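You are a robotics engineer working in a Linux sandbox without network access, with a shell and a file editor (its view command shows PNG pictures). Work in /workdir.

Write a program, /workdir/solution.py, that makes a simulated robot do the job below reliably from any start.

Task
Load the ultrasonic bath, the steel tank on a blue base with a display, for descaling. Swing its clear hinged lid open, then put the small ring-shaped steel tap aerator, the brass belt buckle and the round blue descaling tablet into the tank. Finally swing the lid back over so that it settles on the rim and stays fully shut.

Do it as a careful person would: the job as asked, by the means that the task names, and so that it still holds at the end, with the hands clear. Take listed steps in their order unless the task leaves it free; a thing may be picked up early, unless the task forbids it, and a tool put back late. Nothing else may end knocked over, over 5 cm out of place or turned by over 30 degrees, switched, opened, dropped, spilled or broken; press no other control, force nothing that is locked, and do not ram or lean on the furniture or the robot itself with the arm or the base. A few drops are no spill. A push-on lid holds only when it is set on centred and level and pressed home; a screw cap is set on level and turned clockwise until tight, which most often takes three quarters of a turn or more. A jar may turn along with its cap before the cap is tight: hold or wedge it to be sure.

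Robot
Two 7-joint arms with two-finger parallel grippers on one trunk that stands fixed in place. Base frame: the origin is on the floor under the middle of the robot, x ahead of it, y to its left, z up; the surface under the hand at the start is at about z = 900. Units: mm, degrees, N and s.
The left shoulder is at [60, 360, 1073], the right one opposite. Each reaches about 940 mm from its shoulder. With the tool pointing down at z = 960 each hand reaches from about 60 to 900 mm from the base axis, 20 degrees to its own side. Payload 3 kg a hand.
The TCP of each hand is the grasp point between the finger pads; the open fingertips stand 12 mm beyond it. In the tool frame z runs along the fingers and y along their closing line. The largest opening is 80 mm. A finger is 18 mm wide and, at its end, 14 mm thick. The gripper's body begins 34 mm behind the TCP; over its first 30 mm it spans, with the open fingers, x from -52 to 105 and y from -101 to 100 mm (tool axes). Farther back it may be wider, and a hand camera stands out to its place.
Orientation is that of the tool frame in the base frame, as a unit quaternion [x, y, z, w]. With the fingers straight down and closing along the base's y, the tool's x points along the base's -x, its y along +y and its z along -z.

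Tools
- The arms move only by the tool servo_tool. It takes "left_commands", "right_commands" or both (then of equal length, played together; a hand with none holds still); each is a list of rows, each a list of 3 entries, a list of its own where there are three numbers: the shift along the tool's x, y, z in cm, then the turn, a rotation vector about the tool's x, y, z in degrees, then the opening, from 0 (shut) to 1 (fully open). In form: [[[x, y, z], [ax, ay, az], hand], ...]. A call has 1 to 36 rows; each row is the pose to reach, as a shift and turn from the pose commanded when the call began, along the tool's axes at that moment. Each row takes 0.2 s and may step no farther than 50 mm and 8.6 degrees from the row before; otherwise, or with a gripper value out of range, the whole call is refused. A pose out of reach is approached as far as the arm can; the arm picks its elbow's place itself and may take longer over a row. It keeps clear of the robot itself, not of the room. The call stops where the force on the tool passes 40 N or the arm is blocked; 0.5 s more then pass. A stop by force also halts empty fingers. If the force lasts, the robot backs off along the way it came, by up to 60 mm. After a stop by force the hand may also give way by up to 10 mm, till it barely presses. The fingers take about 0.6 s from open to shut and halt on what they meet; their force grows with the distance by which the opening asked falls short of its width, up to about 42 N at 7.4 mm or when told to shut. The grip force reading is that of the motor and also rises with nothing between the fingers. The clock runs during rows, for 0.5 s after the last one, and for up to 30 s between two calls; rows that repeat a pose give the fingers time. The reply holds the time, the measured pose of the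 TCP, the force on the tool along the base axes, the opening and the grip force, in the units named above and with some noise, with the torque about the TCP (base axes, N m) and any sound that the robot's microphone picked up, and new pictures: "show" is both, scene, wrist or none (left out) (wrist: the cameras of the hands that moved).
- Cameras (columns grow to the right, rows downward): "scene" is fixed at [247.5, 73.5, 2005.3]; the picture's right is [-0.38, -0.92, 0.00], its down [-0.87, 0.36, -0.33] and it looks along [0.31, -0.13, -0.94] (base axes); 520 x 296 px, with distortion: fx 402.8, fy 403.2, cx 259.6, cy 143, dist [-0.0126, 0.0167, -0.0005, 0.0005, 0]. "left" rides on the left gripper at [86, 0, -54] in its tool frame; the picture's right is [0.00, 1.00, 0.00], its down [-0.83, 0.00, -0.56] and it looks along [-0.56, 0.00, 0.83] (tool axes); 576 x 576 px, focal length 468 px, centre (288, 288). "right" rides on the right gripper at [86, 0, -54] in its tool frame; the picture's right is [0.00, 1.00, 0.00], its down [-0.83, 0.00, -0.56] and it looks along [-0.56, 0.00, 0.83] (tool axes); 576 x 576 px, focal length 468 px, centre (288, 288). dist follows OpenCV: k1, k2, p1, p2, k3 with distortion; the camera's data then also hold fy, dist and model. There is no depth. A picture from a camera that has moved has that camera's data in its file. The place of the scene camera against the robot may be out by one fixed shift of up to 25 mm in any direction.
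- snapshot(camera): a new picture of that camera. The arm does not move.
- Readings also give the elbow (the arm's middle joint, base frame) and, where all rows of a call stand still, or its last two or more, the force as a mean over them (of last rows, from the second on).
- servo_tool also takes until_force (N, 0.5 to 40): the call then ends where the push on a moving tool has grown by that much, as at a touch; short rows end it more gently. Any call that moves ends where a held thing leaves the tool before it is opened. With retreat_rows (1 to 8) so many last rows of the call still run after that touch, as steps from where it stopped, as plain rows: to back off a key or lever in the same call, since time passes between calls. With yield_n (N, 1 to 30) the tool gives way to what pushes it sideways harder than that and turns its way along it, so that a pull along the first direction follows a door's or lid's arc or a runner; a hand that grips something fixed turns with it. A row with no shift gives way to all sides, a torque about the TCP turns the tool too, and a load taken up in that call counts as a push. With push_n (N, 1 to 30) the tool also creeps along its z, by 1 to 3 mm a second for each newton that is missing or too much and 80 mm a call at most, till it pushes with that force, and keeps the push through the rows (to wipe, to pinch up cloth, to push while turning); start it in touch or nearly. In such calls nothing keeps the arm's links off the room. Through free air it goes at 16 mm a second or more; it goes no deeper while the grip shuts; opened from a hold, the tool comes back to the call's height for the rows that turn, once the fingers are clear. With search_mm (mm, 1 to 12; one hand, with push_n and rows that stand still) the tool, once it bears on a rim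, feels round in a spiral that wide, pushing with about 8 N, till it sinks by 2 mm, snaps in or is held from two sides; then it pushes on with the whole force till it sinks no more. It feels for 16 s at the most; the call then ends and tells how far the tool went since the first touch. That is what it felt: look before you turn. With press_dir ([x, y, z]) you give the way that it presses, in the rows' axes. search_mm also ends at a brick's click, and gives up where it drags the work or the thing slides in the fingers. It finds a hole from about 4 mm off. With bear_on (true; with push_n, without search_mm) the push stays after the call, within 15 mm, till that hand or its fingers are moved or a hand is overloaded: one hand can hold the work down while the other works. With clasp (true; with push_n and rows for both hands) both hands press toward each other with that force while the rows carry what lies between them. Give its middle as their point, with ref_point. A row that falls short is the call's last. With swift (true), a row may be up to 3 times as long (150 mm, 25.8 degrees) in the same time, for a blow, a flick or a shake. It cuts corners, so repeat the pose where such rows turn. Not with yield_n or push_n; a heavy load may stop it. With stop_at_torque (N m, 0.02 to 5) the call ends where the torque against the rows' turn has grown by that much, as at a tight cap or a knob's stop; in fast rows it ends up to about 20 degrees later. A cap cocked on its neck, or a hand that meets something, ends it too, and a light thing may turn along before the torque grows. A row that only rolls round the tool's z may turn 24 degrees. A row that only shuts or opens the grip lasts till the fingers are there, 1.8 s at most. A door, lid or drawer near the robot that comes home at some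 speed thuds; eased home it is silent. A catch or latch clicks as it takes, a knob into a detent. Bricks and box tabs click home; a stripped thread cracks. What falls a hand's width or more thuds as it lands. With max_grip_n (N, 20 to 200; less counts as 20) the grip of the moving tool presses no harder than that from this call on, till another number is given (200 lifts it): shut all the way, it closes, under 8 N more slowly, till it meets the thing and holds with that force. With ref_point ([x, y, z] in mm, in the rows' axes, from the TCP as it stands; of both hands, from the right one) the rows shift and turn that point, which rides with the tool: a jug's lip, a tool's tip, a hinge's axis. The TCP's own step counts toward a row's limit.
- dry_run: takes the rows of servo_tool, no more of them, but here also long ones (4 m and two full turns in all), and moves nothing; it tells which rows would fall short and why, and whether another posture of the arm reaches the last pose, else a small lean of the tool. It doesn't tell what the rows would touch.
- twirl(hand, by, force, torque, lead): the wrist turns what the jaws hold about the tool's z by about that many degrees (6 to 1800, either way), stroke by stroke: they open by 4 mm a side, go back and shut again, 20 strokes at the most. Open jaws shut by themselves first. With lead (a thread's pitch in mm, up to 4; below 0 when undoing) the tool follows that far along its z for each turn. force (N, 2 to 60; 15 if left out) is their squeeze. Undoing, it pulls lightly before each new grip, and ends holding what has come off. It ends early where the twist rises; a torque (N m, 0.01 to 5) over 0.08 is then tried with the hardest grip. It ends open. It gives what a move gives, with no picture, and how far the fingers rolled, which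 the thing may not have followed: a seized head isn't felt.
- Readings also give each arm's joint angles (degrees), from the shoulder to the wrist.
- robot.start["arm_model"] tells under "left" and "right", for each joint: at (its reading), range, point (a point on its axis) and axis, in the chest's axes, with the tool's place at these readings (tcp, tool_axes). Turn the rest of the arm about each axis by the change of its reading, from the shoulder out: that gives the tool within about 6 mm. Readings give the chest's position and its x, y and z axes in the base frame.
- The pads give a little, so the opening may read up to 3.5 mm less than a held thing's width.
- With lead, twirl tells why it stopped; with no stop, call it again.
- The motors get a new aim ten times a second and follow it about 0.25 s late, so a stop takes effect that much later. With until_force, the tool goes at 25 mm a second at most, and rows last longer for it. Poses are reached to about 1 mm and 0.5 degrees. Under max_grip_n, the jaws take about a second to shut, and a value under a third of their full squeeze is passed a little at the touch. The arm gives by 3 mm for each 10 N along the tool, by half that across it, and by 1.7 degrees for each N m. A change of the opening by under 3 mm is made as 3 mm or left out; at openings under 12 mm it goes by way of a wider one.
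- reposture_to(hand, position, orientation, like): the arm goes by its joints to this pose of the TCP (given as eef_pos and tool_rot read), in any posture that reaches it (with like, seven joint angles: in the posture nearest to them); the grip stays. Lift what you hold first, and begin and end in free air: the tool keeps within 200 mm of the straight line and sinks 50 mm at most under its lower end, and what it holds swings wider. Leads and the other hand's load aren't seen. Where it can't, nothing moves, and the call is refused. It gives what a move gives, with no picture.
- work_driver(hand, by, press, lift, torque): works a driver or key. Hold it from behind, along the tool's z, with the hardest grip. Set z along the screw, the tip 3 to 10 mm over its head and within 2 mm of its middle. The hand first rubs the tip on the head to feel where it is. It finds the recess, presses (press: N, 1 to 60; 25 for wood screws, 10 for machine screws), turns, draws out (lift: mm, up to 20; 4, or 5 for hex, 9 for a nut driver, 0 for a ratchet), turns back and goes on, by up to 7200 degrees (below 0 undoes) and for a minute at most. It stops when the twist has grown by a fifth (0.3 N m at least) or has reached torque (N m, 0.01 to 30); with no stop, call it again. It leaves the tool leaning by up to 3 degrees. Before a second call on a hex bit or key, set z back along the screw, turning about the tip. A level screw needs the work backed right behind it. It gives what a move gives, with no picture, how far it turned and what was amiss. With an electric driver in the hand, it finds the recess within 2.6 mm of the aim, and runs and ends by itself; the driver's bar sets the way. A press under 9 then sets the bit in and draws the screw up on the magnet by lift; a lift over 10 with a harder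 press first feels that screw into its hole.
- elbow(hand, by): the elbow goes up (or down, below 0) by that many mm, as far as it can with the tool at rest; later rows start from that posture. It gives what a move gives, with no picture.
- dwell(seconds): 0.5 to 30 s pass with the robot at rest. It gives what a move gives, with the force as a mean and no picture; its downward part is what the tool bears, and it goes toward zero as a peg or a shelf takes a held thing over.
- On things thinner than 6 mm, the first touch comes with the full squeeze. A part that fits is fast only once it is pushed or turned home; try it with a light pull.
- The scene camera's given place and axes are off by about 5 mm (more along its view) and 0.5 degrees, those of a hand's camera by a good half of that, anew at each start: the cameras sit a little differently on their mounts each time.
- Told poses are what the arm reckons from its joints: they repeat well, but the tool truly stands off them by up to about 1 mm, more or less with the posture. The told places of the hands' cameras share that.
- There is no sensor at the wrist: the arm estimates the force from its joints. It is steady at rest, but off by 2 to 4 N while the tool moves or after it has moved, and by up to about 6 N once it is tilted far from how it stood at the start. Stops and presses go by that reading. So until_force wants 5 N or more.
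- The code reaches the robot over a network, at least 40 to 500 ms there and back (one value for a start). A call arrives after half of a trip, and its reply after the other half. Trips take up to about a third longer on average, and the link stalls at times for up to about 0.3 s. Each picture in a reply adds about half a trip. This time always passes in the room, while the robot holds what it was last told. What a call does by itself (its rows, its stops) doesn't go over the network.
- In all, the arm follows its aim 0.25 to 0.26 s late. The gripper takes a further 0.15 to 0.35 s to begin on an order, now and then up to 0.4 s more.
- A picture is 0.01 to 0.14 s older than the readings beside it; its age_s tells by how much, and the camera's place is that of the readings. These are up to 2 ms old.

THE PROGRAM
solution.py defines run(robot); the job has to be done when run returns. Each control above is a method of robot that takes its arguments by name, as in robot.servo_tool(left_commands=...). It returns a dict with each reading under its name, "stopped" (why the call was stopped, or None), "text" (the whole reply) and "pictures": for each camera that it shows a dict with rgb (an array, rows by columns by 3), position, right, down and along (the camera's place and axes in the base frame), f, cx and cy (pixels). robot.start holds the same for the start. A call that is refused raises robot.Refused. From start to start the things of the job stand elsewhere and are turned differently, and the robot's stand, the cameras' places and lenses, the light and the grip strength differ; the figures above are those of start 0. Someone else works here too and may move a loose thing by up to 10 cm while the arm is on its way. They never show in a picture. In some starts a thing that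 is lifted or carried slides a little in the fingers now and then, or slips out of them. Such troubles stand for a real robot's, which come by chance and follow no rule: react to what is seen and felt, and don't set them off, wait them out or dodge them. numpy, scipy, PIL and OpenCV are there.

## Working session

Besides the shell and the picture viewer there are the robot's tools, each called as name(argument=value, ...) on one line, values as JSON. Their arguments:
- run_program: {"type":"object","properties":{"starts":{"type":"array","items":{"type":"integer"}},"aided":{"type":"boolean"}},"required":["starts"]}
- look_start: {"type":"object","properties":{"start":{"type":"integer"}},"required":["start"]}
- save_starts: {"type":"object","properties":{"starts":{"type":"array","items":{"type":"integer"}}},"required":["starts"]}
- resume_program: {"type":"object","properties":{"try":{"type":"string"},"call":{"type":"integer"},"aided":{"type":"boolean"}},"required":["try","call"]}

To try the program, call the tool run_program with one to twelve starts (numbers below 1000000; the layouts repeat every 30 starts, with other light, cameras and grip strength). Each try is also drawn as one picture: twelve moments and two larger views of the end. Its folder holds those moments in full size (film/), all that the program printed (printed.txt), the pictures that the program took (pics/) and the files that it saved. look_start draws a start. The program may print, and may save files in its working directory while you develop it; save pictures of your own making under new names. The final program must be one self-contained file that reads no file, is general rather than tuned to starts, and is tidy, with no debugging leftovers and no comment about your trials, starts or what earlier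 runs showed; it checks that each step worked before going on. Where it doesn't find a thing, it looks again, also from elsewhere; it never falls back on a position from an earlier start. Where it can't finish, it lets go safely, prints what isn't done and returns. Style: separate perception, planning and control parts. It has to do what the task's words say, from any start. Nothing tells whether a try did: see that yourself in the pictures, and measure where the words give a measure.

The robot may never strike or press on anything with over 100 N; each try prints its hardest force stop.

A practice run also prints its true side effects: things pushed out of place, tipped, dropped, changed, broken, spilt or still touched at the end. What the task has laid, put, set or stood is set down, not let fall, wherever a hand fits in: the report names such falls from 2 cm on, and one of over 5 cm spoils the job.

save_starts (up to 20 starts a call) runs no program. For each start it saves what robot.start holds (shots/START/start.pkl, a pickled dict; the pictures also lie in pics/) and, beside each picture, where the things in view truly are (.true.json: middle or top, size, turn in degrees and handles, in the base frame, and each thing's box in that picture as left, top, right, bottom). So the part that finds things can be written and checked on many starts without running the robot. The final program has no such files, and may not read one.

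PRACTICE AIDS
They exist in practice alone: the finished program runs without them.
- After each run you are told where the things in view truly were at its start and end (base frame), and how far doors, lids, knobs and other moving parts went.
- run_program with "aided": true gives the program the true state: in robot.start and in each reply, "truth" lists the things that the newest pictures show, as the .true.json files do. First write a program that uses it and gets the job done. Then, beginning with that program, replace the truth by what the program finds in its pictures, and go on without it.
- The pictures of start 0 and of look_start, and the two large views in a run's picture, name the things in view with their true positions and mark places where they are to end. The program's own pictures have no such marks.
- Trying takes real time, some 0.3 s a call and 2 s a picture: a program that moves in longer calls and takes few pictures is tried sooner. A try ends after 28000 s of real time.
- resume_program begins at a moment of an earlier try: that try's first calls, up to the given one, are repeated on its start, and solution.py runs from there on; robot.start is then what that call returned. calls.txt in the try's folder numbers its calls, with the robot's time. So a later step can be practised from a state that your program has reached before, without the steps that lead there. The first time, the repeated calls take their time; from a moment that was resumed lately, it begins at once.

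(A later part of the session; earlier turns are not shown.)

```bash
cd /workdir && cat src/c_perc2.py src/d_plan.py
```

```text
def measure_lid(view, bath):
    """The lid's angle, from the outline of its dark tab; None where the tab isn't seen.

    The outline may shift a little on the lid, as the bath's place is known only so well."""
    red = cv2.GaussianBlur(view.log[..., 0], (0, 0), 1.0)

    def fit(angle, inward, aside):
        corners = bath.on_lid(TAB_CORNERS + (inward, aside, 0.0), angle)
        hull = cv2.convexHull(view.project(corners).clip(-300, 900).astype(np.float32))[:, 0]
        if len(hull) < 3 or not view.sees(corners.mean(0)):
            return 0.0
        edge, along = outline_points(hull, 4.0)
        outward = along[:, ::-1] * [1, -1] * view.focal / np.linalg.norm(corners.mean(0) - view.origin)
        reach = np.array([1.0, 2.0, 3.5])[:, None, None] * outward
        contrast = (sample(red, edge + reach) - sample(red, edge - reach)) * sample(view.clear, edge + reach)
        return np.tanh(contrast / 0.25).mean() - 0.005 * (inward ** 2 + aside ** 2 / 4)

    def score(trials):
        return np.array([fit(*trial) for trial in trials])

    sweep = grid(np.arange(-3.0, LID_STOP + 4.0, 0.5), [0.0], [0.0])
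    (angle, _, _), match = climb(score, sweep[np.argmax(score(sweep))], (1.0, 1.0, 1.5), 3)
    return float(angle) if match > TAB_MATCH else None


def edge_field(view, plan, blur):
    """Each plan point's edge as a vector at twice its angle, of length near 1 where it is distinct."""
    colours = view.read(view.log, plan.points)
    gray = colours.mean(-1)
    slopes = [gradient(c, 0.8) for c in [gray] + [2.0 * (colours[..., k] - gray) for k in range(3)]]
    doubled = sum(np.dstack([s[..., 1] ** 2 - s[..., 0] ** 2, 2 * s[..., 0] * s[..., 1]]) for s in slopes)
    energy = sum((s ** 2).sum(-1) for s in slopes)
    doubled, energy = (cv2.GaussianBlur(a, (0, 0), blur) for a in (doubled, energy))
    seen = cv2.erode(view.sees(plan.points).astype(np.uint8), np.ones((7, 7)))
    return doubled * (seen / (energy + 0.025 ** 2))[..., None]


def doubled_normals(along):
    """What the edge field holds on lines that run in these directions."""
    x, y = along[..., 0], along[..., 1]
    return np.stack([y * y - x * x, -2 * x * y], -1)


def correlate_lines(edges, kind, yaw):
    """How well the edges fit the kind's lines on average, with the thing at each plan point."""
    points, along = (np.vstack(parts) @ turn('z', yaw)[:2, :2].T for parts in zip(*kind.lines))
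    half = int(np.abs(points).max()) + 2
    kernel = np.zeros((2 * half + 1, 2 * half + 1, 2), np.float32)
    np.add.at(kernel, tuple((np.round(points).astype(int) + half).T), doubled_normals(along) / len(points))
    return sum(cv2.filter2D(edges[..., k], -1, kernel[..., k]) for k in range(2))


def fit_lines(edges, plan, kind, guess):
    """Refine a place and yaw. The score, up to 1, is high only where every line is there."""
    def score(poses):
        turns = turn('z', poses[:, 2:])[:, :2, :2].transpose(0, 2, 1)
        fits = [(sample(edges, plan.pixels(points @ turns + poses[:, None, :2]))
                 * doubled_normals(along @ turns)).sum(-1).mean(-1) for points, along in kind.lines]
        return (np.mean(fits, 0) + np.min(fits, 0)) / 2
    return climb(score, guess, (1.0, 1.0, 2.0 if len(kind.yaws) > 1 else 0.0), 2)


def match_lines(view, kind, low, high, z):
    plan = Plan(low, high, z + kind.seen_z, 1.0)
    edges = edge_field(view, plan, kind.line_blur)
    fits = np.array([correlate_lines(edges, kind, yaw) for yaw in kind.yaws])
    best = fits.max(0)
    for row, column in np.argwhere((best == cv2.dilate(best, np.ones((25, 25)))) & (best > LIKELY_MATCH)):
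        guess = (*plan.place(row, column), kind.yaws[fits[:, row, column].argmax()])
        (x, y, yaw), score = fit_lines(edges, plan, kind, guess)
        yield Sighting(kind, np.array([x, y, z]), yaw, score)


def fit_silhouette(view, kind, rim, z):
    """The sighting that best fills this rim. Its score is scaled down, as a silhouette tells less than lines."""
    def hull(points):
        return cv2.convexHull(view.project(points).astype(np.float32))

    def overlap(x, y, yaw):
        solid = hull((x, y, z) + kind.solid @ turn('z', yaw).T)
        shared = cv2.intersectConvexConvex(patch, solid)[0]
        return shared / (cv2.contourArea(patch) + cv2.contourArea(solid) - shared)

    def score(poses):
        return np.array([overlap(*pose) for pose in poses])

    patch, sweep = hull(rim), grid(rim[:, :1].mean(0), rim[:, 1:2].mean(0), kind.yaws)
    (x, y, yaw), share = climb(score, sweep[np.argmax(score(sweep))], (1.0, 1.0, 4.0), 3)
    return Sighting(kind, np.array([x, y, z]), yaw, 0.8 * share)


def match_silhouettes(view, kind, low, high, z):
    plan = Plan(low, high, z + kind.seen_z, 1.0)
    cold = ((warmth(view, plan.points) < 0.1) & view.sees(plan.points)).astype(np.uint8)
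    cold = cv2.morphologyEx(cold, cv2.MORPH_OPEN, np.ones((5, 5)))
    for contour in cv2.findContours(cold, cv2.RETR_EXTERNAL, cv2.CHAIN_APPROX_NONE)[0]:
        if 0.2 < cv2.contourArea(contour) / (2 * kind.radius) ** 2 < 1.2:
            yield fit_silhouette(view, kind, plan.points[contour[:, 0, 1], contour[:, 0, 0]], z)


def match_shape(view, kind, low, high, z):
    """The places in this range, on a surface at height z, that show the kind's shape and colour."""
    match = match_lines if kind.lines else match_silhouettes
    return [s for s in match(view, kind, low, high, z) if s.score > GOOD_MATCH and has_its_colour(view, s)]


def best_of(sightings):
    return max(sightings, key=lambda s: s.score, default=None)


def has_its_colour(view, sighting):
    """Bright light bleaches the pale blue, so next to none is asked of a near perfect outline."""
    middle = sighting.to_base(circle(8.0), sighting.kind.seen_z)
    warmest = 0.1 if sighting.score > PERFECT_MATCH else -0.08
    return not sighting.kind.blue or np.median(warmth(view, middle)) < warmest


def lies_in_the_open(view, sighting):
    """Whether the light, warm colour of wood or cloth surrounds it, and no window shows anything dark and cold."""
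    def light_and_warm(outline):
        points = sighting.to_base(outline)
        return view.read(view.gray, points) > np.percentile(view.gray, 75) - 0.8, warmth(view, points) > 0.15

    around = np.logical_and(*light_and_warm(circle(sighting.kind.radius + 12)))
    windows = [np.logical_or(*light_and_warm(circle(5.0) + middle)) for middle in sighting.kind.windows]
    return all(part.mean() > 0.5 for part in [around, *windows])


def find_on_counter(view, kind, near=None):
    """Sightings of the kind, all over the counter or round a given place and at its height; best first."""
    region = (*COUNTER_RANGE, COUNTER_Z) if near is None else (near[:2] - 170, near[:2] + 170, near[2])
    found = [s for lie in (kind, *kind.other_lies) for s in match_shape(view, lie, *region)]
    return sorted((s for s in found if lies_in_the_open(view, s)), key=lambda s: -s.score)


def triangulate(first_view, first, second_view, second):
    """The first sighting, moved to the height at which both pictures agree on its place."""
    rays = [s.place + s.kind.seen_z * UP - view.origin for view, s in ((first_view, first), (second_view, second))]
    first_slope, second_slope = (ray / ray[2] for ray in rays)
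    parallax = first_slope - second_slope
    rise = (second.place - first.place) @ parallax / max(parallax @ parallax, 0.01)
    place = first.place + rise * first_slope
    on_counter = place[2] < COUNTER_Z + 7.0
    return Sighting(first.kind, at_height(place, COUNTER_Z) if on_counter else place, first.yaw, first.score)


def sharpness(view, plan):
    colours = cv2.split(view.read(view.log, plan.points))
    return np.max([np.linalg.norm(gradient(colour, 0.8), axis=-1) for colour in colours], 0)


def fresh_patches(before, after, kind):
    """Rough sightings: patches of the kind's size whose edges an earlier picture from the same place lacks."""
    plan = Plan(*COUNTER_RANGE, COUNTER_Z + kind.seen_z, 1.0)
    seen = cv2.erode((before.sees(plan.points) & after.sees(plan.points)).astype(np.uint8), np.ones((9, 9)))
    fresh = sharpness(after, plan) - 1.5 * cv2.dilate(sharpness(before, plan), np.ones((3, 3))) > 0.05
    fresh = cv2.morphologyEx(seen * fresh, cv2.MORPH_CLOSE, np.ones((5, 5)))
    for contour in cv2.findContours(fresh, cv2.RETR_EXTERNAL, cv2.CHAIN_APPROX_NONE)[0]:
        (column, row), sides, angle = cv2.minAreaRect(contour)
        fit = 1.0 - np.abs(np.divide(sides, np.ptp(kind.footprint) + 4.0) - 1.0).max()
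        patch = Sighting(kind, at_height(plan.place(row, column), COUNTER_Z), -angle, fit)
        if fit > 0.6 and after.sees(patch.to_base(circle(kind.radius + 8.0), kind.seen_z)).all():
            yield patch


def find_newcomer(earlier, later, kind, bath):
    """What has turned up outside the bath between two surveys, however it lies; or None."""
    patches = (patch for before, after in zip(earlier, later) for patch in fresh_patches(before, after, kind))
    return best_of(patch for patch in patches if not bath.covers(patch.place))


def centre_on_edges(view, thing):
    """The sighting moved to the middle of the nearest patch of edges of its size; None without one."""
    plan = Plan(thing.place[:2] - 80, thing.place[:2] + 80, thing.place[2] + 0.7 * thing.kind.height, 1.0)
    steps = np.arange(-50.0, 51.0)
    beyond = np.hypot(*np.meshgrid(steps, steps)) - thing.kind.radius - 3.5
    inside, around = beyond < 0.0, (beyond >= 0.0) & (beyond < 12.0)
    edges = np.tanh((sharpness(view, plan) / 0.12) ** 2)
    contrast = cv2.filter2D(edges, -1, inside / inside.sum() - around / around.sum())
    contrast[np.linalg.norm(plan.points[..., :2] - thing.place[:2], axis=-1) > 18.0] = 0.0
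    place = plan.place(*np.unravel_index(contrast.argmax(), contrast.shape))
    sighting = Sighting(thing.kind, at_height(place, thing.place[2]), thing.yaw, float(contrast.max()))
    return sighting if sighting.score > 0.15 else None


def see_again(view, thing, fallen):
    """A new sighting close to an earlier one; or None. A fallen thing may not show its usual outline."""
    kind = thing.kind
    found = match_shape(view, kind, thing.place[:2] - 90, thing.place[:2] + 90, thing.place[2])
    best = best_of(s for s in found if np.linalg.norm(s.place - thing.place) < kind.radius + 10.0)
    return centre_on_edges(view, thing) if fallen and (best is None or best.score < kind.sure_match) else best


def find_in_tank(view, bath):
    """What is seen on the tank's floor, by kind. Where two kinds fit one place, the better fit has it."""
    middle, found = bath.origin[:2], {}
    matches = [s for kind in KINDS for s in match_shape(view, kind, middle - 130, middle + 130, COUNTER_Z + TANK_FLOOR)]
    for match in sorted(matches, key=lambda s: -s.score):
        inside = (np.abs(bath.to_own(match.place)[:2]) < np.subtract(TANK_INSIDE, 6)).all()
        if inside and all(np.linalg.norm(match.place - other.place) > 12.0 for other in found.values()):
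            found.setdefault(match.kind, match)
    return found


def still_there(before, after):
    """Whether two sightings show the same thing in the same place."""
    turned = abs((after.yaw - before.yaw + 45) % 90 - 45)
    return np.linalg.norm(after.place - before.place) < 9.0 and turned < 12.0


class Clutter:
    """Where the counter round a thing is not bare wood."""

    def __init__(self, view, thing):
        self.plan = Plan(thing.place[:2] - 170, thing.place[:2] + 170, COUNTER_Z, 1.0)
        red, green, blue = view.read(cv2.GaussianBlur(view.log, (0, 0), 1.5), self.plan.points).transpose(2, 0, 1)
        wood = (np.abs(red - green - 0.18) < 0.13) & (np.abs(green - blue - 0.25) < 0.2)
        edgy = np.linalg.norm(edge_field(view, self.plan, 1.5), axis=-1) > 0.75
        taken = ((edgy | ~wood) & view.sees(self.plan.points)).astype(np.uint8)
        foot, top = (thing.to_base(thing.kind.footprint, z) for z in (0.0, thing.kind.height))
        behind = view.origin + (top - view.origin) * (COUNTER_Z - view.origin[2]) / (top[0, 2] - view.origin[2])
        own = cv2.convexHull(self.plan.pixels(np.vstack([foot, behind])).astype(np.int32))
        cv2.fillConvexPoly(taken, own, 0)
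        cv2.polylines(taken, [own], True, 0, 11)
        self.taken = cv2.GaussianBlur(taken.astype(np.float32), (0, 0), 3.0)

    def under(self, points):
        return sample(self.taken, self.plan.pixels(points))


# ======================================================================================
# Planning
# ======================================================================================

SHOULDER = np.array([60.0, 360.0, 1073.0])
WRIST_BEHIND_TCP, WRIST_OFFSET = 207.0, 88.0
ARM_FOLDED, ARM_STRETCHED = 220.0, 714.0    # from the shoulder to the wrist
TRAVEL_Z, ENTRY_Z, HOVER_Z = 1120.0, 1078.0, 985.0
PORCH_X = -70.0         # in the bath's frame; short of it, a hand turns freely beside the open lid
GRIP_PLAY, RELEASE_PLAY = 20.0, 8.0
LONGEST_FALL = 40.0
DRAG_LENGTH = 55.0
SHUT_TILT = 65.0        # of the hand at the shut lid's tab; the flatter, the less the tab has to pivot
TILT_COSTS = {0: 0, -10: 6, 10: 6, -20: 12, 20: 12, -30: 70, -40: 80}   # steep leans serve close to the shoulder
TANK_SPOTS = {AERATOR: (-34, 52), BUCKLE: (-14, -40), TABLET: (4, 40), TABLET_ON_EDGE: (4, 40)}

# Hand, place and tilt of the looks that cover the counter; the first three show most of it.
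OVERVIEWS = (
    ('right', (430, -200, 1330), -12), ('left', (430, 170, 1330), -12), ('left', (460, 30, 1330), 3),
    ('left', (400, 60, 1250), -28), ('left', (600, 250, 1200), 0), ('left', (450, 430, 1280), -12),
    ('right', (400, -250, 1250), -28), ('right', (560, -220, 1250), 3), ('right', (450, -450, 1280), -12))


def box_points(low, high, spacing=5.0):
    axes = [np.linspace(a, b, math.ceil((b - a) / spacing) + 1) for a, b in zip(low, high)]
    points = grid(*axes)
    return points[((points == low) | (points == high)).any(1)]


def hand_points(opening):
    """Points over the hand and the wrist, in the tool frame."""
    gap = opening / 2
    finger = np.vstack([box_points((-9, gap, -12), (9, gap + 14, 8)), box_points((-6, gap, 8), (6, gap + 14, 12)),
                        box_points((-10, gap, -34), (10, gap + 26, -12))])
    camera = outline_points([(102, 0, -55), (115, 0, -74), (91, 0, -89), (32, 0, -100), (78, 0, -70)], 5.0)[0]
    return np.vstack([
        finger, finger * (1, -1, 1), camera + (0, 14, 0), camera, camera - (0, 14, 0),
        box_points((-22, -101, -150), (22, 101, -34), 7.0), box_points((-52, -17, -88), (-22, 17, -44), 7.0),
        *(at_height(circle(48), z) for z in range(-210, -99, 22))])


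def shoulder(hand):
    return SHOULDER * (1, SIDES[hand], 1)


def within_reach(hand, pose):
    way = pose.backed(WRIST_BEHIND_TCP).position - shoulder(hand)
    along = way @ pose.axes[:, 2]
    return ARM_FOLDED <= math.hypot(along, math.sqrt(max(way @ way - along ** 2, 0)) - WRIST_OFFSET) <= ARM_STRETCHED


def leaned_into_reach(hand, pose):
    """The pose with the wrist leaned back toward the robot as far as its reach calls for."""
    leaned = [Pose(pose.position, turn('y', -tilt) @ pose.axes) for tilt in range(0, 41, 5)]
    return next((p for p in leaned if within_reach(hand, p)), leaned[-1])


def hands_by_nearness(*places):
    return sorted(SIDES, key=lambda hand: sum(np.linalg.norm(p - shoulder(hand)) for p in places))


def room_below(points, bath, margin, contents=()):
    """How far these points can sink before one comes within the margin of the open bath."""
    own = bath.to_own(points)

    def over(middle, half, grow, corner=0.0):
        beyond = np.abs(own[:, :2] - middle) - half + corner
        return np.linalg.norm(beyond.clip(0), axis=1) + beyond.max(1).clip(max=0) - corner < grow

    top = np.zeros(len(own))
    top[over(BASE_MIDDLE, BASE_HALF, margin)] = BASE_TOP + margin
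    top[over((0, 0), TANK_OUTSIDE, margin, TANK_CORNER)] = TANK_RIM + margin / 2
    top[over((0, 0), TANK_INSIDE, -margin, TANK_CORNER)] = TANK_FLOOR
    top[over(OPEN_LID_MIDDLE, OPEN_LID_HALF, margin)] = OPEN_LID_TOP
    for thing in contents:
        above = np.linalg.norm(points[:, :2] - thing.place[:2], axis=1) < thing.kind.radius + margin
        top[above] = top[above].clip(TANK_FLOOR + thing.kind.height)
    return float((own[:, 2] - top).min())


def touches(points, bath, margin):
    return room_below(points, bath, margin) < -1.5


def parked(hand):
    return Pose(np.array([390.0, 400.0 * SIDES[hand], 1250.0]), TOOL_DOWN)


def short_of_lid(bath, pose):
    """The pose at travelling height, drawn back to where the hand may turn."""
    x, y, _ = bath.to_own(pose.position)
    return Pose(at_height(bath.to_base((min(x, PORCH_X), y, 0)), TRAVEL_Z), pose.axes)


def look_at_thing(bath, place):
    return short_of_lid(bath, Pose(np.array([max(place[0] - 75, 270), place[1], 0]), TOOL_DOWN))


def looks_at_bath(bath):
    """A close look at the panel and the shut lid, and a wider one that takes in the open lid too."""
    return [Pose(bath.to_base((-165, 0, 235)), tool_axes(bath.yaw)),
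            Pose(bath.to_base((-200, 0, 400)), tool_axes(bath.yaw, 14))]


def look_into_tank(bath, side):
    """From one side, so that the front wall hides none of the floor."""
    return Pose(bath.to_base((-50, 12 * side, 235)), tool_axes(bath.yaw - 85 * side))


def tab_pose(bath, angle, open_tilt):
    """The hand that pinches the tab by its two ends, between which the tab can pivot."""
    tilt = SHUT_TILT + (open_tilt - SHUT_TILT) * angle / LID_STOP
    return Pose(bath.on_lid(TAB_GRIP, angle), tool_axes(bath.yaw, tilt)).backed(1.0)


def tab_arc(bath, start, end, open_tilt, step):
    angles = np.linspace(start, end, math.ceil(abs(end - start) / step) + 1)
    return [tab_pose(bath, angle, open_tilt) for angle in angles]


def plan_lid(bath):
    """The hand for the lid, and the least tilt with which it reaches the tab all along its arc."""
    hand = hands_by_nearness(bath.origin)[0]
    for tilt in range(50, 86, 5):
        if all(within_reach(hand, pose) for pose in tab_arc(bath, 0.0, LID_STOP, tilt, 15.0)):
            break
    return hand, tilt


def plan_grasps(hand, thing, bath, clutter):
    """Ways of gripping the thing that keep clear of the bath; those with the most room first."""
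    kind = thing.kind
    middle = thing.place + (TIP_BEYOND_TCP + kind.tip_gap) * UP
    shapes = {width: hand_points(width + GRIP_PLAY) for width in kind.widths}
    ranked = []
    for (skew, width), about_face, tilt, off_centre in itertools.product(
            kind.grips.items(), (0, 180), TILT_COSTS, (0, -4, 4)):
        yaw = (thing.yaw + skew + about_face + 180) % 360 - 180
        pose = Pose(middle + turn('z', yaw) @ (off_centre, 0, 0), tool_axes(yaw, tilt))
        points = pose.position + shapes[width] @ pose.axes.T
        if abs(yaw) > 135 or not within_reach(hand, pose) or touches(points, bath, 2.0):
            continue
        height, taken = points[:, 2] - thing.place[2], clutter.under(points)
        crowding = sum(weight * taken[height < limit].mean() for limit, weight in ((18, 100), (56, 25), (150, 5)))
        crowding += 40 * touches(points, bath, 7.0) + 3 * touches(points, bath, 15.0)
        firm = kind.tip_gap > 0 or (skew % 90 == 0 and tilt == 0)
        awkwardness = 0.02 * abs(yaw) + TILT_COSTS[tilt] + 3 * abs(off_centre) + 25 * (not firm)
        ranked.append((crowding + awkwardness, Grasp(pose, width, firm)))
    return best_first(ranked)


def plan_drags(hand, thing, bath, clutter):
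    """Strokes of the shut fingertips on the thing's top that draw it onto bare counter; best first."""
    top = thing.place + (TIP_BEYOND_TCP + thing.kind.height) * UP
    shape, ranked = hand_points(0.0), []
    for shift in at_height(circle(DRAG_LENGTH)[::2], 0.0):
        track = np.vstack([thing.to_base(thing.kind.footprint) + share * shift for share in (0.3, 0.6, 1.0)])
        surroundings = thing.to_base(circle(thing.kind.radius + 15.0)) + shift
        crowding = 100 * clutter.under(track).mean() + 50 * clutter.under(surroundings).mean()
        if touches(track, bath, 0.0) or crowding > 60.0:
            continue
        for yaw, tilt in itertools.product(range(-90, 91, 30), (0, -15, 15)):
            stroke = [Pose(place, tool_axes(yaw, tilt)) for place in (top, top + shift)]
            if all(within_reach(hand, p) and not touches(p.position + shape @ p.axes.T, bath, 5.0) for p in stroke):
                ranked.append((crowding + 0.02 * abs(yaw) + 0.4 * abs(tilt), stroke))
    return best_first(ranked)


def plan_deposits(hand, thing, grasp, bath, contents):
    """Poses, in the bath's frame, that bring the gripped thing down on a free part of the tank's floor.

    The hand is wider than the tank, so it dips in rolled to one side. Best first."""
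    kind = thing.kind
    load = np.vstack([thing.to_base(kind.footprint, z) for z in (0.0, kind.height)])
    load = (load - grasp.pose.position) @ grasp.pose.axes
    shape = np.vstack([load, hand_points(grasp.width + RELEASE_PLAY)])
    ranked = []
    for x, y, roll, tilt, side in itertools.product(
            range(-34, 3, 9), range(30, 55, 6), range(15, 28, 3), (0, 6, 12, 20), (1, -1)):
        own = Pose(np.array([x, side * y, 0.0]), tool_axes(0.0, tilt, side * roll))
        pose = bath.place(own)
        if not within_reach(hand, pose.at_height(ENTRY_Z)):
            continue
        own = own.at_height(-room_below(pose.position + shape @ pose.axes.T, bath, 3.0, contents))
        middle = own.position + own.axes @ load.mean(0)
        gaps = [math.dist(middle[:2], bath.to_own(other.place)[:2]) - kind.radius - other.kind.radius
                for other in contents]
        fall = middle[2] - kind.height / 2 - TANK_FLOOR
        if fall < LONGEST_FALL:
            astray = math.dist((x, side * y), TANK_SPOTS[kind])
            ranked.append((fall + sum(max(0, 8 - gap) for gap in gaps) + 0.1 * astray, own))
    return best_first(ranked)


def way_in(bath, deposit):
    """The path over the front wall, just clear of the rim, and down to a little over the deposit."""
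    entry = bath.place(deposit).at_height(ENTRY_Z)
    before_wall = bath.to_base((-115.0, deposit.position[1], 0.0))
    return [Pose(at_height(before_wall, ENTRY_Z), entry.axes), entry,
            entry.at_height(COUNTER_Z + deposit.position[2] + 22.0)]


def best_first(ranked):
    return [choice for _, choice in sorted(ranked, key=lambda entry: entry[0])]


def alike(a, b, degrees):
    swing = Rotation.from_matrix(a.axes.T @ b.axes).magnitude()
    return np.linalg.norm(a.position - b.position) < 8.0 and swing < math.radians(degrees)
```

```bash
cd /workdir && cat src/e_ctrl.py
```

```text
# ======================================================================================
# Control
# ======================================================================================

MAX_ROWS, ROW_TURN = 36, 7.0
STRAIGHT_ELBOW, WOUND_UP = 27.0, 50.0
LEAST_SQUEEZE_N = 4.0


def subdivide(path, step):
    """The poses after the first along this path, at most one row's step and turn apart."""
    poses = []
    for a, b in zip(path, path[1:]):
        shift, swing = b.position - a.position, Rotation.from_matrix(a.axes.T @ b.axes).as_rotvec()
        count = max(1, math.ceil(np.linalg.norm(shift) / step), math.ceil(np.degrees(np.linalg.norm(swing)) / ROW_TURN))
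        poses += [Pose(a.position + shift * share, a.axes @ Rotation.from_rotvec(swing * share).as_matrix())
                  for share in np.arange(1, count + 1) / count]
    return poses


class Arm:
    """One arm with its gripper and its camera."""

    def __init__(self, robot, hand):
        self.robot, self.hand = robot, hand
        self.reading = robot.start
        self.opening = FULL_OPENING
        self.easy_posture = self.joints
        self.mounts = [measure_mount(robot.start['pictures'][hand])]

    @property
    def pose(self):
        return Pose(np.array(self.reading[f'{self.hand}_eef_pos'], float),
                    Rotation.from_quat(self.reading[f'{self.hand}_tool_rot']).as_matrix())

    @property
    def joints(self):
        return list(self.reading[f'{self.hand}_joint angles'])

    @property
    def winding(self):
        """How far the first joint has drifted round, toward the end of its range."""
        return abs(self.joints[0] - self.easy_posture[0])

    @property
    def width(self):
        return self.reading[f'{self.hand}_gripper_width']

    def rows(self, poses):
        here = self.pose
        return [[((pose.position - here.position) @ here.axes / 10).tolist(),
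                 Rotation.from_matrix(here.axes.T @ pose.axes).as_rotvec(degrees=True).tolist(),
                 min(1.0, self.opening / FULL_OPENING)] for pose in poses]

    def servo(self, rows, **options):
        self.reading = self.robot.servo_tool(**{f'{self.hand}_commands': rows}, **options)

    def can_follow(self, *path):
        reply = self.robot.dry_run(**{f'{self.hand}_commands': self.rows(path)})
        return f'{self.hand} hand would fall short' not in reply

    def move(self, *path, step=40.0, touch=None):
        """Follow the path, stopping at a push of touch newtons. True if the hand got to its end."""
        if self.joints[3] < STRAIGHT_ELBOW:
            self.bend_elbow()
        poses = subdivide([self.pose, *path], step)
        options = {} if touch is None else {'until_force': touch}
        for first in range(0, len(poses), MAX_ROWS - 1):
            part = poses[first:first + MAX_ROWS - 1]
            self.servo(self.rows(part + part[-1:]), **options)
            if self.reading['stopped'] or np.linalg.norm(self.pose.position - part[-1].position) > 6.0:
                return False
        return True

    def stroke(self, shift, push):
        """Move by this shift, pressing lightly on what the fingertips touch."""
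        here = self.pose
        self.servo(self.rows(subdivide([here, Pose(here.position + shift, here.axes)], 4.0)), push_n=push)

    def reposture(self, pose, like):
        with contextlib.suppress(self.robot.Refused):
            self.reading = self.robot.reposture_to(
                hand=self.hand, position=pose.position.tolist(),
                orientation=Rotation.from_matrix(pose.axes).as_quat().tolist(), like=like)

    def bend_elbow(self):
        """Rows can't draw back an arm that is stretched past its longest reach; its joints can."""
        bent = np.add(self.joints, (0, -20, 0, 40, 0, -20, 0))
        self.reposture(Pose(self.pose.position + (-20.0, 0.0, 0.0), self.pose.axes), bent.tolist())

    def set_fingers(self, opening, **options):
        self.opening = opening
        self.servo([[[0, 0, 0], [0, 0, 0], min(1.0, opening / FULL_OPENING)]] * 3, **options)

    def grip(self, force):
        """Shut the fingers; once more if a jolt has halted them on their way."""
        for _ in range(2):
            self.set_fingers(0.0, max_grip_n=force)
            if not self.reading['stopped']:
                return

    def holds(self, widths):
        squeezing = self.opening == 0.0 and self.reading[f'{self.hand}_finger_force'] > LEAST_SQUEEZE_N
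        return squeezing and min(widths) - 10.0 < self.width < max(widths) + 5.0

    def look(self):
        picture = self.robot.snapshot(camera=self.hand)['pictures'][self.hand]
        if self.width > FULL_OPENING - 0.6 and len(self.mounts) < 4:
            self.mounts.append(measure_mount(picture))
        return View(picture, self.pose.position, max(self.mounts, key=lambda fit: fit[1])[0])

    def park(self):
        """Go out of the other arm's way, and unwind the joints if they have drifted far round."""
        goal = parked(self.hand)
        if np.linalg.norm(self.pose.position - goal.position) < 20.0:
            return
        self.move(goal)
        if self.winding > WOUND_UP / 2:
            self.reposture(goal, self.easy_posture)
```

```bash
cd /workdir && cat src/f_job.py
```

```text
# ======================================================================================
# The job
# ======================================================================================

ATTEMPTS = 12
LID_OPEN, LID_SHUT = 102.0, 0.0
LID_GRIP_N, LIGHT_TOUCH_N, BUMP_N = 20.0, 6.0, 9.0


class Failure(Exception):
    """The job can't go on."""


class Slipped(Exception):
    """The carried thing has left the fingers."""


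class Job:
    def __init__(self, robot):
        self.arms = {hand: Arm(robot, hand) for hand in SIDES}
        self.bath = None
        self.first_survey = []  # pictures of the counter before anything was picked up
        self.contents = {}      # what has been seen in the tank, by kind
        self.handled = set()    # the kinds that the fingers have been at, and that may have fallen
        self.blocked = []       # poses that met something on the way down

    # ---- Getting about

    def take(self, hand):
        """The arm to work with, in an easy posture and with the other one out of its way."""
        for arm in self.arms.values():
            if arm.hand != hand or arm.winding > WOUND_UP:
                arm.park()
        return self.arms[hand]

    def look_from(self, arm, pose):
        pose = leaned_into_reach(arm.hand, pose)
        if not alike(pose, arm.pose, 5.0):
            arm.move(pose)
        return arm.look()

    def way_out(self, arm):
        """The path straight up, back from the open lid, and round to pointing down."""
        above = arm.pose.at_height(max(ENTRY_Z, arm.pose.position[2]))
        clear = short_of_lid(self.bath, above)
        return [above, clear, leaned_into_reach(arm.hand, Pose(clear.position, TOOL_DOWN))]

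    def look_round(self):
        """New pictures of the counter from one place after another, for as long as they are asked for."""
        for hand, place, tilt in OVERVIEWS:
            yield self.look_from(self.take(hand), Pose(np.array(place, float), tool_axes(0.0, tilt)))

    def survey(self):
        return list(itertools.islice(self.look_round(), 3))

    # ---- The bath and its lid

    def locate_bath(self):
        for view in self.look_round():
            self.bath = find_bath(view)
            if self.bath and any(self.bath_views(self.take(plan_lid(self.bath)[0]))):
                return
        raise Failure('the bath was not found')

    def bath_views(self, arm):
        """Pictures that show the bath, close ones first. Each brings its place up to date."""
        for pose in looks_at_bath(self.bath):
            view = self.look_from(arm, pose)
            bath = find_bath(view, self.bath)
            if bath:
                self.bath = bath
                yield view

    def swing_lid(self, target):
        """Open or shut the lid. True once a picture shows it there, with the hand off it."""
        def arrived(angle):
            return angle is not None and (angle < 1.5 if target == LID_SHUT else angle > target - 8.0)

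        for _ in range(ATTEMPTS):
            arm = self.take(plan_lid(self.bath)[0])
            angles = (measure_lid(view, self.bath) for view in self.bath_views(arm))
            rough = next((angle for angle in angles if angle is not None), None)
            if rough is None:
                self.locate_bath()
                continue
            tilt = plan_lid(self.bath)[1]
            angle = self.face_tab(arm, rough, tilt)
            if angle is not None and not arrived(angle):
                angle = self.face_tab(arm, self.move_tab(arm, angle, target, tilt), tilt)
            arm.move(leaned_into_reach(arm.hand, looks_at_bath(self.bath)[0]))
            if arrived(angle):
                return True
        return False

    def face_tab(self, arm, angle, tilt):
        """Stand off from the tab's place at this angle and measure the angle; anew if the tab proves elsewhere."""
        for _ in range(2):
            arm.move(tab_pose(self.bath, angle, tilt).backed(90.0), step=25.0)
            expected, angle = angle, measure_lid(arm.look(), self.bath)
            if angle is None or abs(angle - expected) < 8.0:
                break
        return angle

    def move_tab(self, arm, start, target, tilt):
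        """Pinch the tab, lead it along its arc and let go. Returns the angle that the hand got to."""
        start = float(np.clip(start, LID_SHUT, LID_STOP))
        pinch = tab_pose(self.bath, start, tilt)
        if arm.move(pinch.backed(30.0), step=20.0) and arm.move(pinch, step=5.0, touch=BUMP_N):
            arm.grip(LID_GRIP_N)
        if arm.holds([TAB_WIDTH]):
            opened = target != LID_SHUT and arm.move(*tab_arc(self.bath, start, target, tilt, 3.2))
            if not opened and arm.holds([TAB_WIDTH]):
                self.ease_lid_down(arm, tilt)
        arm.set_fingers(FULL_OPENING)
        return float(np.clip(self.bath.lid_angle(arm.pose.position), LID_SHUT, LID_STOP))

    def ease_lid_down(self, arm, tilt):
        """Lower the held lid, slowly at the last, until two touches in one place show the rim has it.

        The tab shifts a little between the pads as it pivots, so the rim is felt for."""
        def angle():
            return self.bath.lid_angle(arm.pose.position)

        low, lower = min(angle(), 9.0), min(angle(), 4.0)
        if not arm.move(*tab_arc(self.bath, angle(), low, tilt, 3.2), *tab_arc(self.bath, low, lower, tilt, 0.8)):
            return
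        last_touch = math.inf
        for _ in range(5):
            arm.move(*tab_arc(self.bath, angle(), LID_SHUT - 4.0, tilt, 0.4), touch=LIGHT_TOUCH_N)
            if angle() < LID_SHUT - 3.0 or last_touch - angle() < 0.3:
                return
            last_touch = angle()

    # ---- The things

    def look_at(self, place, rank):
        """The nearer (rank 0) or the farther arm, and its close picture of this place."""
        arm = self.take(hands_by_nearness(place, self.bath.origin)[rank])
        return arm, self.look_from(arm, look_at_thing(self.bath, place))

    def spot_near(self, kind, place, rank):
        """Look closely round a place, and move over to what shows there."""
        for _ in range(3):
            arm, view = self.look_at(place, rank)
            thing = best_of(find_on_counter(view, kind, place))
            if thing is None or np.linalg.norm(thing.place - place) < 40.0:
                return (arm, view, thing) if thing and thing.score > thing.kind.sure_match else None
            place = thing.place
        return None

    def spot_again(self, rough, rank, fallen):
        """Confirm from close by what a survey has shown."""
        arm, view = self.look_at(rough.place, rank)
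        thing = see_again(view, rough, fallen)
        return (arm, view, thing) if thing else None

    def searches(self, kind, near, rank):
        """The outcome of one search after another, from the quickest to the widest."""
        if near is not None:
            yield self.spot_near(kind, near, rank)
        if kind in self.handled:
            newcomer = find_newcomer(self.first_survey, self.survey(), kind, self.bath)
            if newcomer:
                yield self.spot_again(newcomer, rank, fallen=True)
        first_seen = best_of(s for view in self.first_survey for s in find_on_counter(view, kind))
        if first_seen:
            yield self.spot_near(kind, first_seen.place, rank)
        for view in self.look_round():
            yield from (self.spot_near(kind, s.place, rank) for s in find_on_counter(view, kind)[:2])
        if first_seen and first_seen.score > STRONG_MATCH:
            yield self.spot_again(first_seen, rank, fallen=False)

    def locate(self, kind, near, rank):
        """The arm that is to fetch the thing, its sighting from close by and the clutter round it; or None."""
        for arm, view, thing in filter(None, self.searches(kind, near, rank)):
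            thing = self.measure_height(arm, view, thing) if kind in self.handled else thing
            return arm, thing, Clutter(view, thing)
        return None

    def measure_height(self, arm, view, thing):
        """A second look, from beside the first, shows whether the thing lies on top of another."""
        beside = Pose(arm.pose.position + (0.0, -math.copysign(120.0, thing.place[1]), 0.0), arm.pose.axes)
        other = self.look_from(arm, beside)
        again = see_again(other, thing, fallen=True)
        return triangulate(view, thing, other, again) if again else thing

    def untried(self, pose):
        return not any(alike(pose, other, 35.0) for other in self.blocked)

    def hemmed_in(self, thing):
        return sum(math.dist(pose.position[:2], thing.place[:2]) < 15.0 for pose in self.blocked) >= 2

    def plan_stroke(self, arm, thing, clutter):
        """The start and the end of a drag that the arm can reach; or None."""
        strokes = [s for s in plan_drags(arm.hand, thing, self.bath, clutter) if self.untried(s[0])]
        return next((s for s in strokes[:10] if arm.can_follow(s[0].at_height(TRAVEL_Z), *s)), None)

    def plan_transfer(self, arm, thing, grasps):
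        """One of the grasps and a deposit that the arm can reach; or None."""
        grasp = next((g for g in grasps[:15] if arm.can_follow(g.pose.at_height(TRAVEL_Z), g.pose)), None)
        if grasp is None:
            return None
        deposits = plan_deposits(arm.hand, thing, grasp, self.bath, list(self.contents.values()))
        for deposit in [d for d in deposits if self.untried(self.bath.place(d))][:60:3]:
            if arm.can_follow(*way_in(self.bath, deposit), self.bath.place(deposit)):
                return grasp, deposit
        return None

    def hover_over(self, arm, pose):
        above = pose.at_height(TRAVEL_Z)
        return arm.move(short_of_lid(self.bath, above)) and arm.move(above, pose.at_height(HOVER_Z), touch=BUMP_N)

    def drag(self, arm, start, end):
        """Draw the thing out of a spot where the fingers don't fit round it. False if they didn't get to it."""
        arm.opening = 0.0
        arrived = self.hover_over(arm, start) and arm.move(start.backed(10.0), touch=LIGHT_TOUCH_N)
        if arrived:
            arm.move(start.backed(-5.0), step=2.0, touch=LIGHT_TOUCH_N)
            arm.stroke(end.position - start.position, LIGHT_TOUCH_N)
        else:
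            self.blocked.append(start)
        self.withdraw(arm)
        return arrived

    def pick(self, arm, thing, grasp):
        """Go down onto the thing and grip it. True if it is held."""
        kind = thing.kind
        arm.opening = grasp.width + GRIP_PLAY
        if not self.hover_over(arm, grasp.pose):
            self.blocked.append(grasp.pose)
            return False
        again = see_again(arm.look(), thing, fallen=kind in self.handled)
        if again is None or not still_there(thing, again):
            return False
        pose = Pose(grasp.pose.position + again.place - thing.place, grasp.pose.axes)
        grip_z = pose.position[2]
        self.handled.add(kind)
        if arm.move(pose.at_height(HOVER_Z - 10.0), pose.at_height(grip_z + 8.0), touch=LIGHT_TOUCH_N):
            arm.move(pose.at_height(grip_z if kind.tip_gap else grip_z - 5.0), step=1.3, touch=LIGHT_TOUCH_N)
        if arm.pose.position[2] > grip_z + 4.5:
            self.blocked.append(grasp.pose)
            return False
        arm.grip(kind.grip_force)
        if not arm.holds(kind.widths):
            arm.set_fingers(grasp.width + GRIP_PLAY)
        return arm.holds(kind.widths)

    def carry(self, arm, kind, *path, **options):
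        arrived = arm.move(*path, **options)
        if not arrived:
            arm.grip(kind.grip_force)
        if not arm.holds(kind.widths):
            raise Slipped
        return arrived

    def put_in_tank(self, arm, kind, deposit):
        """Lower the held thing into the tank and let go of it there. False if the way was barred."""
        look = leaned_into_reach(arm.hand, looks_at_bath(self.bath)[0])
        self.carry(arm, kind, *self.way_out(arm)[:2], look, step=30.0)
        if not any(self.bath_views(arm)):
            return False
        pose = self.bath.place(deposit)
        before_wall, *descent = way_in(self.bath, deposit)
        if self.carry(arm, kind, before_wall, descent[0], *subdivide(descent, 11.0), step=25.0):
            self.carry(arm, kind, pose.at_height(pose.position[2] - 2.0), step=3.0, touch=LIGHT_TOUCH_N)
        if arm.pose.position[2] > pose.position[2] + 15.0:
            self.blocked.append(pose)
            return False
        arm.set_fingers(arm.width + RELEASE_PLAY + 1.5)
        arm.move(arm.pose.at_height(ENTRY_Z), step=10.0)
        return True

    def put_back(self, arm, kind, grasp):
        above = grasp.pose.at_height(TRAVEL_Z)
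        self.carry(arm, kind, *self.way_out(arm))
        self.carry(arm, kind, short_of_lid(self.bath, above), above, above.at_height(HOVER_Z))
        self.carry(arm, kind, arm.pose.at_height(grasp.pose.position[2] - 3.0), step=4.0, touch=LIGHT_TOUCH_N)
        arm.set_fingers(grasp.width + GRIP_PLAY)

    def withdraw(self, arm):
        above, *rest = self.way_out(arm)
        arm.move(above, step=25.0)
        arm.opening = FULL_OPENING
        arm.move(*rest)

    def seen_in_tank(self, arm, kind):
        """Look into the tank from one side, then from the other, and note where things lie."""
        for side in (SIDES[arm.hand], -SIDES[arm.hand]):
            view = self.look_from(arm, look_into_tank(self.bath, side))
            self.withdraw(arm)
            seen = find_in_tank(view, self.bath)
            self.contents.update({other: seen[other] for other in seen if other is kind or other in self.contents})
            if kind in self.contents:
                return True
        return False

    def load(self, kind):
        """Bring one thing into the tank, starting afresh whenever it is missed, moved or lost."""
        near, rank, drags, let_go_inside = None, 0, 0, False
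        for _ in range(ATTEMPTS):
            found = self.locate(kind, near, rank)
            if found is None:
                return let_go_inside or self.seen_in_tank(self.take(plan_lid(self.bath)[0]), kind)
            let_go_inside = False
            arm, thing, clutter = found
            near = thing.place
            grasps = [g for g in plan_grasps(arm.hand, thing, self.bath, clutter) if self.untried(g.pose)]
            cramped = not grasps or self.hemmed_in(thing) or (drags < 2 and not grasps[0].firm)
            stroke = self.plan_stroke(arm, thing, clutter) if cramped else None
            if stroke and self.drag(arm, *stroke):
                drags += 1
                continue
            transfer = None if stroke else self.plan_transfer(arm, thing, grasps)
            if transfer is None:
                rank = 1 - rank
                continue
            grasp, deposit = transfer
            picked = self.pick(arm, thing, grasp)
            try:
                let_go_inside = picked and self.put_in_tank(arm, thing.kind, deposit)
                if picked and not let_go_inside:
                    self.put_back(arm, thing.kind, grasp)
            except Slipped:
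                print(f'The {kind.name} slipped out of the fingers.')
                near = at_height(arm.pose.position, COUNTER_Z)
            by_the_tank = np.linalg.norm(self.bath.to_own(arm.pose.position)[:2]) < 130.0
            self.withdraw(arm)
            if picked and by_the_tank and self.seen_in_tank(arm, kind):
                return True
        return False

    # ---- The whole

    def work(self, undone):
        """Do the steps in their order, striking each from the list once it has been seen to be done."""
        self.locate_bath()
        if not self.swing_lid(LID_OPEN):
            raise Failure('the lid would not open')
        undone.remove('open the lid')
        self.first_survey = self.survey()
        for kind in KINDS:
            if self.load(kind):
                undone.remove(f'put in the {kind.name}')
        if self.swing_lid(LID_SHUT):
            undone.remove('shut the lid')

    def stand_clear(self):
        for arm in self.arms.values():
            if arm.opening < FULL_OPENING:
                arm.set_fingers(min(FULL_OPENING, arm.width + RELEASE_PLAY))
                self.withdraw(arm)
            arm.park()


def run(robot):
    """Do the job, leave both hands open and clear, and say how it went."""
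    undone = ['open the lid', *(f'put in the {kind.name}' for kind in KINDS), 'shut the lid']
    job = Job(robot)
    try:
        job.work(undone)
    except (Failure, robot.Refused) as reason:
        print(f'Stopped: {reason}.')
    with contextlib.suppress(robot.Refused):
        job.stand_clear()
    print(f'Not done, or not seen to be: {", ".join(undone)}.' if undone else 'The bath is loaded and its lid is shut.')
```

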